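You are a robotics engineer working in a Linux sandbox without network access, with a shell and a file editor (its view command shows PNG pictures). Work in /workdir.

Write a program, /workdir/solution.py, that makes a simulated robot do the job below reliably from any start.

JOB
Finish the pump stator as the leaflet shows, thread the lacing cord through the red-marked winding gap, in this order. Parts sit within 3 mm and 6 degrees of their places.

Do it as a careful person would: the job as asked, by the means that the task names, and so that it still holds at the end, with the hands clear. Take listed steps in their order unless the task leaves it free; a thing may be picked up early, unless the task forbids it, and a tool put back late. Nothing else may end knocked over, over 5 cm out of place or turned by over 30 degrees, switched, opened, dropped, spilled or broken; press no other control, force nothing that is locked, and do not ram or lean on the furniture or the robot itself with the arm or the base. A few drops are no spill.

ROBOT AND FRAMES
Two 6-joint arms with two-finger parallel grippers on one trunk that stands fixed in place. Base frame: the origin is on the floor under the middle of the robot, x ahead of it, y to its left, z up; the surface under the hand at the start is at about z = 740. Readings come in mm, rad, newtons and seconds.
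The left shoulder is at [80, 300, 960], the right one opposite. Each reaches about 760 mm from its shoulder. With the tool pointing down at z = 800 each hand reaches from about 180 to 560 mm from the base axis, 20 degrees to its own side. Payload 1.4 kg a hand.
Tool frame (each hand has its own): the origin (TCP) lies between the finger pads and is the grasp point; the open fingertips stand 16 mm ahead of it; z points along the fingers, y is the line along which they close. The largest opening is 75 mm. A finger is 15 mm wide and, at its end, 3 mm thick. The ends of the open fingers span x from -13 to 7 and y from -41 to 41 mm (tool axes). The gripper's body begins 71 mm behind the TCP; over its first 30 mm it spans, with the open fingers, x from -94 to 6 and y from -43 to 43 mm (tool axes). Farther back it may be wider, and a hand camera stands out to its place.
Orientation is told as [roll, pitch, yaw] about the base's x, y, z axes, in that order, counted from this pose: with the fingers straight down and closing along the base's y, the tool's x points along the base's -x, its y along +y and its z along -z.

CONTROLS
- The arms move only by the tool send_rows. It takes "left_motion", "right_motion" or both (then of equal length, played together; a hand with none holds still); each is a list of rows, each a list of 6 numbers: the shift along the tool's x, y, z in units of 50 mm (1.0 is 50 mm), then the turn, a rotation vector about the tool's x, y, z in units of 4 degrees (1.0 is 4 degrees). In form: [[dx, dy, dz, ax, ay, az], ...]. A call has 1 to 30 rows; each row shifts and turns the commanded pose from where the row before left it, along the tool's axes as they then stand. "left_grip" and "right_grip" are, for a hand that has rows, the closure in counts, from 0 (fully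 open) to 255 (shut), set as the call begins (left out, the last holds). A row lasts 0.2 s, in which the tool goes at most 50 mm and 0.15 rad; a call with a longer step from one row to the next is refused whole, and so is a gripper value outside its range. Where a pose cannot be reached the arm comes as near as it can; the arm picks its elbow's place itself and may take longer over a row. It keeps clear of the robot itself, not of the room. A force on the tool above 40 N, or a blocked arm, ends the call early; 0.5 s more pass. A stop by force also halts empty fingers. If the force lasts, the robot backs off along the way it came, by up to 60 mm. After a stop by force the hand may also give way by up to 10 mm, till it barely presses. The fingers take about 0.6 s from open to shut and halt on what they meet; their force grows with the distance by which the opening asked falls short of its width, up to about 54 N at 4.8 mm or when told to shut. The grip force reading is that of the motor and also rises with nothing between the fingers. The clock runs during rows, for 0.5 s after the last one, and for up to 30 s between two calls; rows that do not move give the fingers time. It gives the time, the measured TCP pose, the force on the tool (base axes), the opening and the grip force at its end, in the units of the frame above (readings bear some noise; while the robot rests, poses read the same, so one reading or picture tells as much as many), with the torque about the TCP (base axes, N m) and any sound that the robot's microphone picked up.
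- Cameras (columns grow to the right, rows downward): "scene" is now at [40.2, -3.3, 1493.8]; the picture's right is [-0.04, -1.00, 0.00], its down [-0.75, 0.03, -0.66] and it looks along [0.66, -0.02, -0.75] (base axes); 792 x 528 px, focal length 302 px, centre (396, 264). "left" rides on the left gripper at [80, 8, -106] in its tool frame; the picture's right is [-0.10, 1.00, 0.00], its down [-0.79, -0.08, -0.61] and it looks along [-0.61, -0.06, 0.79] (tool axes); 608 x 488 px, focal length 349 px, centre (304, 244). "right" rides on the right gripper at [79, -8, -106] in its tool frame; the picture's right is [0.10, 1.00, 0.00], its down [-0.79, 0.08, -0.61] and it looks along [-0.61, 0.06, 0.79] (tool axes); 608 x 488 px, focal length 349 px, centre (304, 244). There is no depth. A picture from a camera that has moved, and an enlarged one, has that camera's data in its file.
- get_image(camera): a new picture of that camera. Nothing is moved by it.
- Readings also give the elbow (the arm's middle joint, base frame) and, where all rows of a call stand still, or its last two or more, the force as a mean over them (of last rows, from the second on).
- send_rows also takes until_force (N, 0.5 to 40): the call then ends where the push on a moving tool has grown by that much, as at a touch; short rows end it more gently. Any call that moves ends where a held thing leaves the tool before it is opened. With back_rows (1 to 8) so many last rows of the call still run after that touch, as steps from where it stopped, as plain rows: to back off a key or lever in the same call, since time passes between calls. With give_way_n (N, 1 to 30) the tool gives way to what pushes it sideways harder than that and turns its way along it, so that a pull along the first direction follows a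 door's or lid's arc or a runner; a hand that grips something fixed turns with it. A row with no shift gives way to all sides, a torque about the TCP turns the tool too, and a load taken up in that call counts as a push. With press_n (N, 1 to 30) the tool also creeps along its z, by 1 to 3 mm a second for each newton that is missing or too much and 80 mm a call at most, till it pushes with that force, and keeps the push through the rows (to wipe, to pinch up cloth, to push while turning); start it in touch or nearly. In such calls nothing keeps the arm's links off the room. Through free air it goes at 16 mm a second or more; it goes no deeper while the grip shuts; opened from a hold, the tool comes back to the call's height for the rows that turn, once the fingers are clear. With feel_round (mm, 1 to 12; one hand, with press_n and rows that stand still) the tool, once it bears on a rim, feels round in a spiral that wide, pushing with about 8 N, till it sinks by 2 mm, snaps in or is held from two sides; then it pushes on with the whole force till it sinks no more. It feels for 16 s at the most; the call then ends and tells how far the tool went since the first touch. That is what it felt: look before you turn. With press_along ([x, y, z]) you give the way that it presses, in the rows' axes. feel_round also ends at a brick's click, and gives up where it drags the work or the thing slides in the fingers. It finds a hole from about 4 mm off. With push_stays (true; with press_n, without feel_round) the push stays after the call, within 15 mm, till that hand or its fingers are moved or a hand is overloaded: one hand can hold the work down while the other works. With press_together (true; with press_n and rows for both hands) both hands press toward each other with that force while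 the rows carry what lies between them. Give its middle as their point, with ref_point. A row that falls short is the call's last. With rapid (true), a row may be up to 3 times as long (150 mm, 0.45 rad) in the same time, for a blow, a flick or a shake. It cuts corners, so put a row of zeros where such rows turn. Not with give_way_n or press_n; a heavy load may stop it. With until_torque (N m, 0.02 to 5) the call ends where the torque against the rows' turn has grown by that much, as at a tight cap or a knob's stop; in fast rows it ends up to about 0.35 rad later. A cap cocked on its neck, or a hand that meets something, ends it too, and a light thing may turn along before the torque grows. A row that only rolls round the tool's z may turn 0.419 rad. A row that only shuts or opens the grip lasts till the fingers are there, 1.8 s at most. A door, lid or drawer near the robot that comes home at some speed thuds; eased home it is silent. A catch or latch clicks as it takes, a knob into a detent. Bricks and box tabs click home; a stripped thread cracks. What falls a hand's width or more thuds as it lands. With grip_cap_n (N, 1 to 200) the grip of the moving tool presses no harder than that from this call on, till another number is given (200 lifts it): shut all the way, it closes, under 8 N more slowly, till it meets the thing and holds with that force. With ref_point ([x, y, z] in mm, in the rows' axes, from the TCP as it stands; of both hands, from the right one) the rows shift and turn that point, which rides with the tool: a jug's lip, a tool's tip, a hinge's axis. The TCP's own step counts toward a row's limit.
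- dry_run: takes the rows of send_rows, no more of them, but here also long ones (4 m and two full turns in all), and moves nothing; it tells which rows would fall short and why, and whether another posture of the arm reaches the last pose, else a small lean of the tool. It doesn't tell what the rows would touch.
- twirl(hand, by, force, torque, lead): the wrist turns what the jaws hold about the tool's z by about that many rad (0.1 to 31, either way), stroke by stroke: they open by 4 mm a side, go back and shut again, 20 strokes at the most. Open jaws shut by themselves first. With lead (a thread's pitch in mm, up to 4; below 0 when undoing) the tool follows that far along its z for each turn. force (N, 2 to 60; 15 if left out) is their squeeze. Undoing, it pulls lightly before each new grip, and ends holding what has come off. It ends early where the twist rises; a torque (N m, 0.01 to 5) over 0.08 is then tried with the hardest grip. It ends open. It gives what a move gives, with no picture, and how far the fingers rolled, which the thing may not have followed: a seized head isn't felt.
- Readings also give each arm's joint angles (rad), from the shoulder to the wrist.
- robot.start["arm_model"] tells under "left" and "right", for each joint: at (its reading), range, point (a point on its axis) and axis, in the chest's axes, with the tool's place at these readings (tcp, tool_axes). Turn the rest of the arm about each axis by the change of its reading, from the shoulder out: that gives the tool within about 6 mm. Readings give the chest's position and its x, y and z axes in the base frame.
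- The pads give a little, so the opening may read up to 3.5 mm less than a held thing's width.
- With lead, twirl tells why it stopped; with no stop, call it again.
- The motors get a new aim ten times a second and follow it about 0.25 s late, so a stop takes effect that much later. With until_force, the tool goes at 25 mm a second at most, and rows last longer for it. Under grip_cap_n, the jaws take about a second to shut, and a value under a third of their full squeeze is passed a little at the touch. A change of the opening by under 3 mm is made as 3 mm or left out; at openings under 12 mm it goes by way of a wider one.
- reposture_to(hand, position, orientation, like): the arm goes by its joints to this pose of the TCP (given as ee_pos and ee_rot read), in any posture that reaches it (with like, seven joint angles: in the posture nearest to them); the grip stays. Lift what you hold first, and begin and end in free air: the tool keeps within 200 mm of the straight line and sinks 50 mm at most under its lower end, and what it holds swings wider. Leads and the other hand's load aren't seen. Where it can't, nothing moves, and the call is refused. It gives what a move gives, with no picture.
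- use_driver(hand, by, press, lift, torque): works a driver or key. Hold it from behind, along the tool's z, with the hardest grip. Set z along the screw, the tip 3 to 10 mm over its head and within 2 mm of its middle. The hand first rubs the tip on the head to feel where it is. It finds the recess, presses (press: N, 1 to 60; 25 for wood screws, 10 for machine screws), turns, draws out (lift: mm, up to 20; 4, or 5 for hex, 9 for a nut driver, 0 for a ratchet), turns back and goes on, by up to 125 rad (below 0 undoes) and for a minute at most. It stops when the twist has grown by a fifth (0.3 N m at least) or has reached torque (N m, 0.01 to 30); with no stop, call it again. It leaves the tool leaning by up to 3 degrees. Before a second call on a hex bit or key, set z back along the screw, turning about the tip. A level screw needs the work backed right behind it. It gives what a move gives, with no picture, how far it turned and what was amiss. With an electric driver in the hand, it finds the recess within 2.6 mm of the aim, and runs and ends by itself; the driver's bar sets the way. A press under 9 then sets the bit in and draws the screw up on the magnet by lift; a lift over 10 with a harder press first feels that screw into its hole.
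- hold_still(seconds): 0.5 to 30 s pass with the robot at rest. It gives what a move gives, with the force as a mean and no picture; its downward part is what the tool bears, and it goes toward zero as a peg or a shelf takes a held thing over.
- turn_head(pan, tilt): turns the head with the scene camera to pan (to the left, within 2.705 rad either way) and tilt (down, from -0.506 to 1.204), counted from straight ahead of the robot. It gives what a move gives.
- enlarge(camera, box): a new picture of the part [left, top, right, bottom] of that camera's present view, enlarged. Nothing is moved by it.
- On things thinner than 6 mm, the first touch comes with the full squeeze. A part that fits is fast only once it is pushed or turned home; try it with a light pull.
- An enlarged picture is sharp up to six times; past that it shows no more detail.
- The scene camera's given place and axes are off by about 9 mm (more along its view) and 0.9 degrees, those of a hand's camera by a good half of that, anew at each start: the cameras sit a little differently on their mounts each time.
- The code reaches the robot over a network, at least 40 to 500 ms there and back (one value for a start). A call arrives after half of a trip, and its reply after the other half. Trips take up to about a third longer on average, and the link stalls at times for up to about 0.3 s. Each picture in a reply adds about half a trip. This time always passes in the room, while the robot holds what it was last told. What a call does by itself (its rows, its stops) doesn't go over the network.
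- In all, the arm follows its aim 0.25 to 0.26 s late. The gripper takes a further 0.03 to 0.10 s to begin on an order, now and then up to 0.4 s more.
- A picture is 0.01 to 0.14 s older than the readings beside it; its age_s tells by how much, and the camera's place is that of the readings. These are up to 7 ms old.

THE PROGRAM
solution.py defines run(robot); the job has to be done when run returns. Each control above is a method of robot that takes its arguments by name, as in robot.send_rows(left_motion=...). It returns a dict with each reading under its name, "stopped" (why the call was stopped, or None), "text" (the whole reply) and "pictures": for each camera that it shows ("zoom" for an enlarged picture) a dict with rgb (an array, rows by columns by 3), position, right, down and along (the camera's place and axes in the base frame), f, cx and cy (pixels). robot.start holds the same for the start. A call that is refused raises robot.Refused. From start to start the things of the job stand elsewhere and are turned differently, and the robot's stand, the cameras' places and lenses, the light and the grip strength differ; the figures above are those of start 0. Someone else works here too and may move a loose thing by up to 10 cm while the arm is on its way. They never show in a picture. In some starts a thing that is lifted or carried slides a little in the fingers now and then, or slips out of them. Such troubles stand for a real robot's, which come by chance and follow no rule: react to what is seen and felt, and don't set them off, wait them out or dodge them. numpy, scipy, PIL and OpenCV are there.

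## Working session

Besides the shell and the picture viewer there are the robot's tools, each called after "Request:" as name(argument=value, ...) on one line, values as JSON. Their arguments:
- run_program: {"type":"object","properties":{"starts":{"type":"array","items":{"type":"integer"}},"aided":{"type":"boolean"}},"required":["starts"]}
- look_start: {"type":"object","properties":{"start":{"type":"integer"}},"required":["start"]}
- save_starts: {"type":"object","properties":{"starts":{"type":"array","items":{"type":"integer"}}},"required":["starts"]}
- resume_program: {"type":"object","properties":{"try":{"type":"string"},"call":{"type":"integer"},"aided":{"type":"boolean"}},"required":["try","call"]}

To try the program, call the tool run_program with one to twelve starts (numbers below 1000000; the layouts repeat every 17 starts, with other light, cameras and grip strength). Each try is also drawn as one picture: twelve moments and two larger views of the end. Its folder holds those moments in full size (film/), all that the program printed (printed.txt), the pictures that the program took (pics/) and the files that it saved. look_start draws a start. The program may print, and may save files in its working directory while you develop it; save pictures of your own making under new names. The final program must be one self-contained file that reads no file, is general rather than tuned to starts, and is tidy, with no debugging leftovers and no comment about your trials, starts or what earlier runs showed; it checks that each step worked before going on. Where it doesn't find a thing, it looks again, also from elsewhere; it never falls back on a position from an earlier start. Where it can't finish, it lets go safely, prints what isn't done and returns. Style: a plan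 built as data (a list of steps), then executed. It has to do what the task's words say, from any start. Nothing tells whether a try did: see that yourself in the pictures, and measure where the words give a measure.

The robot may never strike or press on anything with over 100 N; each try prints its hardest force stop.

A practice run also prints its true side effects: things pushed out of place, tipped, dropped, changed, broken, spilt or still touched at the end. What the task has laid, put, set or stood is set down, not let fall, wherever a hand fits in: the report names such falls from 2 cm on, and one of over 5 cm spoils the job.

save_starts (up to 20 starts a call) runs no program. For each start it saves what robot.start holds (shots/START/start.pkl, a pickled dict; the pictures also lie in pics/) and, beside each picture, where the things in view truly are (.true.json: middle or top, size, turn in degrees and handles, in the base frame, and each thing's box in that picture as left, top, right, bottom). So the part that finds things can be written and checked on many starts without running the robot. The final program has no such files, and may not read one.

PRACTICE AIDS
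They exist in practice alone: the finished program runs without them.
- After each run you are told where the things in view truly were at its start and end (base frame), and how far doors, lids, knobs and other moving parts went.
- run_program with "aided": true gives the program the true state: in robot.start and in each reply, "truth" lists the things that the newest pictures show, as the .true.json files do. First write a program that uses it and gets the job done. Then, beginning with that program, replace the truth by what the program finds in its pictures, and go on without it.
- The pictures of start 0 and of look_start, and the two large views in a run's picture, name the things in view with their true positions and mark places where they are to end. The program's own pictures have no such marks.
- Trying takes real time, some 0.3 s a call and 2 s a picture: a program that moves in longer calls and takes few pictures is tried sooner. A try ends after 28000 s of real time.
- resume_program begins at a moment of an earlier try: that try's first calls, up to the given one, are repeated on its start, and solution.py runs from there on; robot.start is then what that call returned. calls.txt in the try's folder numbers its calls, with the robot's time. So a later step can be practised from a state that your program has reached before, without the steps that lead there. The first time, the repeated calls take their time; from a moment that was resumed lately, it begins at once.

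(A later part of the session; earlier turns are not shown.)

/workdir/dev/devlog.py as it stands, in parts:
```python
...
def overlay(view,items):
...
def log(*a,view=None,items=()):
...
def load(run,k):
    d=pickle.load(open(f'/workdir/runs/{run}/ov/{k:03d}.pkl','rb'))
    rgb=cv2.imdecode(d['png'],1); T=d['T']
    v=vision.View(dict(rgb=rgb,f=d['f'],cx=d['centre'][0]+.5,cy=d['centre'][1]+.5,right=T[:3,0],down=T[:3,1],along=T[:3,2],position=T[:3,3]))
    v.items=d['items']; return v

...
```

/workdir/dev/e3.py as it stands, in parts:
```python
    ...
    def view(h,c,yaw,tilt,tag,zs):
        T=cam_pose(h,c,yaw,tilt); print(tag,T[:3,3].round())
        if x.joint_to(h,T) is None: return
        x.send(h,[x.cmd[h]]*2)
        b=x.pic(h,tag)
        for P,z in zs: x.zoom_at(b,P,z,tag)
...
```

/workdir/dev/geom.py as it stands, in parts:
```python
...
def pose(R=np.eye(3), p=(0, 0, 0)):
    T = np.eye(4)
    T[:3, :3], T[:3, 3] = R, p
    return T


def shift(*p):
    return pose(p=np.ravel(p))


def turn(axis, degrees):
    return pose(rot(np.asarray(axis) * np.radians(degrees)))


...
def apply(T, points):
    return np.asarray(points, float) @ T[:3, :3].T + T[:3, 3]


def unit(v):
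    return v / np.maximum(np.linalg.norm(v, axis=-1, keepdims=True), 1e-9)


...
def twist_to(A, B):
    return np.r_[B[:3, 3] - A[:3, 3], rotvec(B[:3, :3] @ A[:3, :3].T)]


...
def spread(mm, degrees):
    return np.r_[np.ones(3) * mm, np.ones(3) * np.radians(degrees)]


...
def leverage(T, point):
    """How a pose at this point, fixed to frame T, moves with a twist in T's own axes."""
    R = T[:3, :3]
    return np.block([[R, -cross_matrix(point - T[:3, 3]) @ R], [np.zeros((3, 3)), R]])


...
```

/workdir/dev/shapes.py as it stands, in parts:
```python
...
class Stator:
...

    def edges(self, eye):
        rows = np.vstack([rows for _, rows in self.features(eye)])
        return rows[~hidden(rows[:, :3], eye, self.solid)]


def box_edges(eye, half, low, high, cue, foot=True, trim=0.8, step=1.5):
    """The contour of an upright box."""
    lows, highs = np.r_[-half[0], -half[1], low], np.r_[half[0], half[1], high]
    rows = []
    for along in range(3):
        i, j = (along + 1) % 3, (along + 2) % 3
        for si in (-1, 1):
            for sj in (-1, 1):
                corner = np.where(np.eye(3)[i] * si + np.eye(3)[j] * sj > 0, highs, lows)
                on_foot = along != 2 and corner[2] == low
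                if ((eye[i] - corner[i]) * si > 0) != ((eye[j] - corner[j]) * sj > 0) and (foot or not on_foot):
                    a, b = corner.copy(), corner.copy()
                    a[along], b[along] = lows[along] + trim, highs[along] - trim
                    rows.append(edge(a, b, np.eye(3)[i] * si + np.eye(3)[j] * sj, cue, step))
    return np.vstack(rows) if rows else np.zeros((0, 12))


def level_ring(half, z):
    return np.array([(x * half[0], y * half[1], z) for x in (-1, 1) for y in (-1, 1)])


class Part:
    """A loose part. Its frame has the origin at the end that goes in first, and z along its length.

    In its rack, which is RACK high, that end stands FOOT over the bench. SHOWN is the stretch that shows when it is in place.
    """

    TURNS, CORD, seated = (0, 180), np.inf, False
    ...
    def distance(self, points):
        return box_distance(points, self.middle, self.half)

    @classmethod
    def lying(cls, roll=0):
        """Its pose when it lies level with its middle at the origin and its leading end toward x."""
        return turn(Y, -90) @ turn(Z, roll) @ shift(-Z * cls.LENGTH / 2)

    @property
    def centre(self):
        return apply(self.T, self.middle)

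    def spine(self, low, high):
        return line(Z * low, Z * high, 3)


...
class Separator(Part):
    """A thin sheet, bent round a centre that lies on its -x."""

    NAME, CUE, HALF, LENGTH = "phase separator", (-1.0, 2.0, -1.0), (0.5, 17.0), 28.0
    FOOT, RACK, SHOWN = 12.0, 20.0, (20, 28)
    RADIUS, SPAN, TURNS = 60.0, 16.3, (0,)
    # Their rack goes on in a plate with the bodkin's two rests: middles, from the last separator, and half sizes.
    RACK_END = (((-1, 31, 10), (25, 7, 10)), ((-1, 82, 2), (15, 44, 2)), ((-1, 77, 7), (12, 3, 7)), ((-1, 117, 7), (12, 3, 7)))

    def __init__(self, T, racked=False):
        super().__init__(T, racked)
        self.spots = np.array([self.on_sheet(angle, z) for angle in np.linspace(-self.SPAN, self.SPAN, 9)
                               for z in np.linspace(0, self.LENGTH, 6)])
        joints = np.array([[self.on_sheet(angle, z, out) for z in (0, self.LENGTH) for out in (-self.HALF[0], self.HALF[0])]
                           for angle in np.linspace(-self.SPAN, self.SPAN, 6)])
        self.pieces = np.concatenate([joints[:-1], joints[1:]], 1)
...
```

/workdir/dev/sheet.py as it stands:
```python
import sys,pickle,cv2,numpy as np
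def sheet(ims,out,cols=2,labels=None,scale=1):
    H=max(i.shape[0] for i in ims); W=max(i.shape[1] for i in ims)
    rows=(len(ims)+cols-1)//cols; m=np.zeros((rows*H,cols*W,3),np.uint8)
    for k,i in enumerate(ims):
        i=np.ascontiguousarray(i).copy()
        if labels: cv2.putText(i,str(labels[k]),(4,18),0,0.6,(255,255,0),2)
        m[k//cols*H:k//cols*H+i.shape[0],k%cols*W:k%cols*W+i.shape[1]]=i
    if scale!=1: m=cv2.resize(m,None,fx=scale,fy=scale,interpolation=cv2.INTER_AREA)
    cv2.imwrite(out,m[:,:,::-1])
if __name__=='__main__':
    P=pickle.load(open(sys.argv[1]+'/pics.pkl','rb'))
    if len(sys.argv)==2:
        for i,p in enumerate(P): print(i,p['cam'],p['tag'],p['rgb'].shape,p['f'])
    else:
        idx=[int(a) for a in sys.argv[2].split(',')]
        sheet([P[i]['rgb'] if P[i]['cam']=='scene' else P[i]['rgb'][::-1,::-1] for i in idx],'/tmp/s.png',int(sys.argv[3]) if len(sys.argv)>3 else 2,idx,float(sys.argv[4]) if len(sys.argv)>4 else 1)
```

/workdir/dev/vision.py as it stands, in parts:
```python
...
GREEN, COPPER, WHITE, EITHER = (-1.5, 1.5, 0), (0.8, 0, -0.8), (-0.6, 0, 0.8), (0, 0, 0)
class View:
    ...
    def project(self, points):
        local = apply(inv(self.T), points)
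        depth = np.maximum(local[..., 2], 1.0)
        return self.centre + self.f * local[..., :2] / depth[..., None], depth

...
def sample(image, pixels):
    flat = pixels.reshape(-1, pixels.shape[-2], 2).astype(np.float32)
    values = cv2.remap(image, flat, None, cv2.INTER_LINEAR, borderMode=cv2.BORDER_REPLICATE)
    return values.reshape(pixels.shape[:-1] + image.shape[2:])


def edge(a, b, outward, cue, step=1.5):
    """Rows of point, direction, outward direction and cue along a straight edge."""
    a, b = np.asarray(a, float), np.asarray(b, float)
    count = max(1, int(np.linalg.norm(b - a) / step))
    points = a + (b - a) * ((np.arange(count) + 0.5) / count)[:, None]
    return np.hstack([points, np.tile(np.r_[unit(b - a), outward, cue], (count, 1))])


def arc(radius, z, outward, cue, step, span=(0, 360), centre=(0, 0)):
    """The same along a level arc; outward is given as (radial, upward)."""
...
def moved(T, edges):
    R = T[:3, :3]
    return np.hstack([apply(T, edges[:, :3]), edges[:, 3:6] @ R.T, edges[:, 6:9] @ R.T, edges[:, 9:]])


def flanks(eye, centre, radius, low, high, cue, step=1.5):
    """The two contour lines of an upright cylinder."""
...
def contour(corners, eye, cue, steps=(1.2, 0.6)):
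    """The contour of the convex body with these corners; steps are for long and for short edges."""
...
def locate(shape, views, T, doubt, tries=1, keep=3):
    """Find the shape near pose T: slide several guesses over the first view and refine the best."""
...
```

```bash
cd /workdir/dev; python3 - <<'E'
s=open('shapes.py').read()
s=s.replace("((-1, 82, 2), (15, 44, 2)), ((-1, 77, 7), (12, 3, 7)), ((-1, 117, 7), (12, 3, 7)))","((-1, 82, 2), (14, 44, 2)), ((-1, 77, 7), (10, 3, 7)), ((-1, 117, 7), (10, 3, 7)))")
a=s.index("    def edges(self, eye):\n        rows = [contour(self.CORNERS, eye, self.CUE, (1.5, 0.6))")
s=s[:a]+'''    def edges(self, eye):
        rows = [contour(self.CORNERS, eye, self.CUE, (1.5, 0.6)), flanks(eye, np.zeros(3), 0.95, 60, 63, WHITE, 0.5)]
        sight = unit(eye - self.middle)
        if (np.abs(sight[:2]) * self.HALF[::-1] > 0.55).all():
            crease = np.r_[np.sign(sight[:2]) * (1.35, 2.3), 0]
            rows.append(edge(crease + Z * 9, crease + Z * 56, crease, EITHER))
        if unit(eye - Z * self.EYE)[0] > 0.3:
            rows.append(moved(shift(self.HALF[0], 0, self.EYE) @ turn(Y, 90), arc(1.1, 0, (1, 0), (-0.8, -0.2, 0.6), 0.35)))
        return np.vstack(rows)

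    def favour(self, view, T):
        """The white cord tells its tail from its point."""
        fan = np.array([[(x * k, y * k, 32 + k) for k in range(6)] for x in (-0.5, 0, 0.5) for y in (-0.5, 0, 0.5)])
        tail, point = (sample(view.log, view.project(apply(T, self.middle + fan * way))[0])[..., 2].mean(1).max() for way in (1, -1))
        return 0.3 * np.tanh(2 * (tail - point))


class Rests:
    """The bodkin's two rests and their plate, given as boxes."""

    def __init__(self, boxes):
        self.boxes = boxes

    def edges(self, eye):
        rows = []
        for (middle, half), (along, i, j) in itertools.product(self.boxes, ((X, Y, Z), (Y, X, Z), (Z, X, Y))):
            for one, other in itertools.product((i, -i), (j, -j) if along is Z else (j,)):
                corner, way = middle + (half - 0.2) * (one + other), along * (half - 1)
                if max((eye - corner) @ one, (eye - corner) @ other) > 0:
                    rows.append(edge(corner - way, corner + way, one + other, EITHER, 1 + half[1] / 40))
        return np.vstack(rows)
'''
s=s.replace('''    @property
    def centre(self):
        return apply(self.T, self.middle)
''','''    def favour(self, view, T):
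        """What else in a picture speaks for this pose."""
        return 0.0

    @property
    def centre(self):
        return apply(self.T, self.middle)
''')
open('shapes.py','w').write(s)
E
cat > /tmp/t8.py <<'E'
import devlog,pickle,time,glob
devlog.STATE['offline']=True
from lace import *
from sheet import sheet
ims=[]
for run in ('019_start18','019_start0','019_start24'):
    b=pickle.load(open(sorted(glob.glob(f'/workdir/runs/{run}/cp/*.pkl'),key=lambda f:int(f.split('/')[-1][:-4]))[0],'rb'))
    b.racks[-3:]=[(m,np.array(h)) for (m,_),(_,h) in zip(b.racks[-3:],Separator.RACK_END[1:])]
    part=b.parts[-1]; origin=b.racks[-2][0]
    shape=Rests([(m-origin,h) for m,h in b.racks[-3:]])
    sight, level = unit(part.centre - b.head[:3, 3]), unit(np.cross(Z, part.T[:3, 2]))
    doubt = np.diag(spread(3, 3) ** 2)
    doubt[:3, :3] += np.outer(sight, sight) * 7 ** 2
    doubt[3:, 3:] += np.outer(level, level) * np.radians(10) ** 2
    guesses = []
    for S in (HERE, shift(Z * part.LENGTH) @ turn(X, 180)):
        lever = leverage(shift(part.centre), (part.T @ S)[:3, 3])
        guesses += [(0, part.T @ S @ turn(Z, roll), lever @ doubt @ lever.T) for roll in (0, 90,180,270)]
    for k in (13,14,15,16):
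        v=devlog.load(run,k); v.arm=None
        v.screens=[lambda p:np.any([(np.abs(p-m)<h-0.3).all(1) for m,h in b.racks],0)]
        f=locate(shape,[v],shift(origin),np.r_[4,4,3,np.radians([.5,.5,1])],8)
        log(run,k,'rests',f.share,f.count,twist_to(shift(origin),f.T))
        v.T=shift(origin)@inv(f.T)@v.T
        t=time.time()
        fits = [(merit, locate(part, [v], T, doubt + b.DRIFT, 12)) for merit, T, doubt in guesses]
        guesses = sorted([(merit + fit.merit+part.favour(v,fit.T), fit.T, fit.covariance) for merit, fit in fits if fit.share > 0.3], key=lambda guess: -guess[0])[:4]
        for m,f in sorted(fits,key=lambda x:-x[0]-x[1].merit-part.favour(v,x[1].T))[:4]: log('    ',m+0.,f.merit,part.favour(v,f.T),f.share,(apply(f.T, part.middle)-origin*(1,1,0)).round(1), f.T[2, :3].round(2),f.T[1,2])
        ims.append(devlog.overlay(v,[(part,guesses[0][1])]))
sheet(ims,'/tmp/s.png',4,None,0.65)
E
./py /tmp/t8.py
```

```text
    0 c0 t0 019_start18 13 rests 0.84 138 [-4.73 -1.   -0.9   0.01  0.05  0.32] 
    3 c0 t0      0.00 0.76 0.29 0.89 [ 12.6  11.8 -89.9] [-0.09  1.   -0.02] -1.00 
    3 c0 t0      0.00 0.76 0.29 0.89 [ 12.6  11.8 -89.9] [ 0.09 -1.   -0.02] -1.00 
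    3 c0 t0      0.00 0.39 0.29 0.48 [ 12.5  10.4 -88. ] [-1.   -0.   -0.01] -1.00 
    3 c0 t0      0.00 0.34 0.29 0.41 [ 12.5  10.4 -88.2] [ 1.    0.   -0.01] -1.00 
    3 c0 t0 019_start18 14 rests 0.76 109 [-4.37 -1.17 -2.53 -0.11 -0.01  0.28] 
    5 c0 t0      1.06 0.59 0.28 0.67 [ 12.9  11.7 -88.6] [-0.09  1.    0.  ] -1.00 
    5 c0 t0      1.06 0.52 0.28 0.59 [ 12.9  11.7 -88.6] [ 0.09 -1.    0.  ] -1.00 
    5 c0 t0      0.69 0.40 0.28 0.54 [ 12.4  10.7 -88.3] [-1. -0. -0.] -1.00 
    5 c0 t0      0.63 0.38 0.28 0.48 [ 12.4  10.8 -88.3] [ 1.  0. -0.] -1.00 
    5 c0 t0 019_start18 15 rests 0.83 149 [-3.9  -1.92 -2.02  0.   -0.02  0.05] 
    6 c0 t0      1.94 0.60 0.29 0.65 [ 12.8  11.9 -88.6] [-0.1  1.  -0. ] -1.00 
    6 c0 t0      1.87 0.54 0.29 0.58 [ 12.8  11.9 -88.6] [ 0.1 -1.  -0. ] -1.00 
    6 c0 t0      1.37 0.48 0.29 0.52 [ 12.2  11.5 -88.2] [-1.   -0.01 -0.  ] -1.00 
    6 c0 t0      1.30 0.44 0.29 0.46 [ 12.2  11.7 -88.2] [ 1.    0.02 -0.  ] -1.00 
    6 c0 t0 019_start18 16 rests 0.76 161 [-4.69 -2.55 -1.22 -0.07 -0.1   0.05] 
    7 c0 t0      2.83 0.60 0.29 0.65 [ 12.7  11.9 -88.7] [-0.1   0.99 -0.  ] -1.00 
    7 c0 t0      2.69 0.54 0.29 0.57 [ 12.7  11.9 -88.7] [ 0.1  -0.99 -0.  ] -1.00 
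    7 c0 t0      2.14 0.44 0.29 0.51 [ 12.1  11.8 -88.3] [-1.   -0.03 -0.  ] -1.00 
    7 c0 t0      2.02 0.40 0.29 0.45 [ 12.1  11.8 -88.3] [ 1.    0.03 -0.  ] -1.00 
    7 c0 t0 019_start0 13 rests 0.60 102 [-3.16 -1.21  2.11  0.11  0.01  0.56] 
   10 c0 t0      0.00 0.70 0.29 0.86 [ -9.1  20.1 -83.4] [ 1.   -0.    0.01] -1.00 
   10 c0 t0      0.00 0.68 0.30 0.87 [ -9.2  20.  -84. ] [-1.   -0.   -0.02] -1.00 
   10 c0 t0      0.00 0.45 0.29 0.52 [ -9.1  19.1 -81.6] [-0.01  1.   -0.02] -1.00 
   10 c0 t0      0.00 0.45 0.29 0.52 [ -9.1  19.1 -81.6] [ 0.01 -1.   -0.02] -1.00 
   10 c0 t0 019_start0 14 rests 0.68 97 [-3.49 -1.61 -1.85 -0.13 -0.01  0.45] 
   12 c0 t0      0.99 0.60 0.29 0.74 [ -7.9  20.4 -80. ] [1. 0. 0.] -1.00 
   12 c0 t0      0.98 0.58 0.29 0.70 [ -7.8  20.3 -80.1] [-1. -0. -0.] -1.00 
   12 c0 t0      0.74 0.42 0.29 0.56 [ -8.2  20.1 -79.5] [-0.01  1.    0.  ] -1.00 
   12 c0 t0      0.74 0.37 0.29 0.45 [ -8.2  19.8 -79.5] [ 0.01 -1.    0.  ] -1.00 
   12 c0 t0 019_start0 15 rests 0.56 63 [-2.13 -2.75 -1.98 -0.06  0.    0.4 ] 
   13 c0 t0      1.88 0.77 0.29 0.86 [ -8.2  20.8 -79.7] [1. 0. 0.] -1.00 
   13 c0 t0      1.85 0.73 0.29 0.82 [ -8.3  20.9 -79.8] [-1. -0. -0.] -1.00 
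   13 c0 t0      1.45 0.51 0.29 0.58 [ -8.6  20.2 -79.2] [0.02 1.   0.  ] -1.00 
   13 c0 t0      1.40 0.51 0.29 0.56 [ -8.6  20.  -79.2] [-0.01 -1.    0.01] -1.00 
   13 c0 t0 019_start0 16 rests 0.60 62 [-4.26 -0.   -2.95 -0.16 -0.04  0.5 ] 
   14 c0 t0      2.95 0.67 0.29 0.82 [ -8.1  20.8 -79.7] [ 1. -0.  0.] -1.00 
   14 c0 t0      2.87 0.66 0.29 0.78 [ -8.1  20.8 -79.9] [-1. -0. -0.] -1.00 
   14 c0 t0      2.26 0.42 0.29 0.53 [ -7.9  20.2 -78.8] [0.02 1.   0.  ] -1.00 
   14 c0 t0      2.21 0.43 0.29 0.53 [ -7.8  20.  -78.6] [-0.01 -1.    0.01] -1.00 
   14 c0 t0 019_start24 13 rests 0.83 137 [-0.14 -3.54  1.72 -0.    0.05  0.23] 
   16 c0 t0      0.00 0.75 0.29 0.86 [ -5.5   4.6 -86.2] [-0.99 -0.01 -0.16] -0.98 
   16 c0 t0      0.00 0.69 0.29 0.78 [ -5.4   5.1 -87.2] [ 0.97  0.02 -0.23] -0.97 
   16 c0 t0      0.00 0.54 0.30 0.63 [ -5.2   3.7 -82.4] [-0.07  0.97 -0.22] -0.97 
   16 c0 t0      0.00 0.54 0.30 0.63 [ -5.2   3.7 -82.4] [ 0.07 -0.97 -0.22] -0.97 
   16 c0 t0 019_start24 14 rests 0.77 167 [-0.66 -2.21  1.24 -0.15  0.25  0.66] 
   18 c0 t0      1.04 0.15 0.26 0.12 [ -5.4   4.9 -89.1] [-1.   -0.02 -0.07] -1.00 
   18 c0 t0      0.98 0.17 0.26 0.15 [ -5.2   5.1 -91.4] [ 0.99  0.03 -0.14] -0.99 
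   18 c0 t0      0.84 0.17 0.29 0.15 [ -4.7   4.7 -90.5] [-0.08  1.   -0.04] -1.00 
   18 c0 t0      0.84 0.15 0.29 0.13 [ -4.7   4.7 -90.5] [ 0.08 -1.   -0.04] -1.00 Traceback (most recent call last):
  File "/tmp/t8.py", line 29, in <module>
    ims.append(devlog.overlay(v,[(part,guesses[0][1])]))
                                       ~~~~~~~^^^
IndexError: list index out of range
```

```bash
cd /workdir/dev; ls -la; wc -l geom.py vision.py shapes.py body.py arm.py bench.py eyes.py grips.py hands.py work.py lace.py
```

```text
total 268
drwxr-xr-x 4 agent agent  4096 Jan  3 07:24 .
drwxr-xr-x 7 agent agent  4096 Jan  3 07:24 ..
drwxr-xr-x 2 agent agent  4096 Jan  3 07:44 __pycache__
-rw-r--r-- 1 agent agent  8717 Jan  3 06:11 arm.py
-rw-r--r-- 1 agent agent  4430 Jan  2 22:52 ba.py
drwxr-xr-x 3 agent agent  4096 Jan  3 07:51 bak
-rw-r--r-- 1 agent agent  5721 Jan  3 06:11 bench.py
-rw-r--r-- 1 agent agent  5485 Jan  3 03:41 body.py
-rw-r--r-- 1 agent agent  1086 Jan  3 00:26 calfit.py
-rw-r--r-- 1 agent agent  2400 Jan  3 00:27 calmodel.py
-rw-r--r-- 1 agent agent   628 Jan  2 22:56 dbg.py
-rw-r--r-- 1 agent agent  3821 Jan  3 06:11 devlog.py
-rw-r--r-- 1 agent agent   778 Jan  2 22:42 e1.py
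-rw-r--r-- 1 agent agent   401 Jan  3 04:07 e10.py
-rw-r--r-- 1 agent agent  1517 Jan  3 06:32 e11.py
-rw-r--r-- 1 agent agent   575 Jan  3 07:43 e12.py
-rw-r--r-- 1 agent agent  1274 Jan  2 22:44 e2.py
-rw-r--r-- 1 agent agent  1071 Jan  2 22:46 e3.py
-rw-r--r-- 1 agent agent  1416 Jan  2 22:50 e4.py
-rw-r--r-- 1 agent agent  1868 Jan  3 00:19 e5.py
-rw-r--r-- 1 agent agent  1976 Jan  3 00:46 e6.py
-rw-r--r-- 1 agent agent  1398 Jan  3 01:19 e7.py
-rw-r--r-- 1 agent agent  2878 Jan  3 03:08 e8.py
-rw-r--r-- 1 agent agent  2091 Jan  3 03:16 e9.py
-rw-r--r-- 1 agent agent 12166 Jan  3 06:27 eyes.py
-rw-r--r-- 1 agent agent  1790 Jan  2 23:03 feas.py
-rw-r--r-- 1 agent agent  1324 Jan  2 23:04 feas2.py
-rw-r--r-- 1 agent agent  1407 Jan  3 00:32 fing.py
-rw-r--r-- 1 agent agent  2915 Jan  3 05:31 geom.py
-rw-r--r-- 1 agent agent 13769 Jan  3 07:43 grips.py
-rw-r--r-- 1 agent agent  9567 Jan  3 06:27 hands.py
-rw-r--r-- 1 agent agent  1782 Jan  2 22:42 kin.py
-rw-r--r-- 1 agent agent  6679 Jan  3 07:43 lace.py
-rw-r--r-- 1 agent agent  2070 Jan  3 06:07 off.py
-rw-r--r-- 1 agent agent  1283 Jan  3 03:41 old_grips.py
-rw-r--r-- 1 agent agent  3989 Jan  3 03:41 old_work.py
-rw-r--r-- 1 agent agent   288 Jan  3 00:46 ov.py
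-rwxr-xr-x 1 agent agent    84 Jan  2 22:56 py
-rw-r--r-- 1 agent agent  1781 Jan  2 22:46 reach.py
-rw-r--r-- 1 agent agent  1716 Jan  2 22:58 resid.py
-rw-r--r-- 1 agent agent 14053 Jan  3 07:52 shapes.py
-rw-r--r-- 1 agent agent  1008 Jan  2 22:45 sheet.py
-rw-r--r-- 1 agent agent 14162 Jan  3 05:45 vision.py
-rw-r--r-- 1 agent agent  6806 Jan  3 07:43 work.py
-rw-r--r-- 1 agent agent  2927 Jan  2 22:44 xl.py
   111 geom.py
   283 vision.py
   296 shapes.py
   112 body.py
   204 arm.py
   106 bench.py
   195 eyes.py
   256 grips.py
   188 hands.py
   138 work.py
   123 lace.py
  2012 total
```

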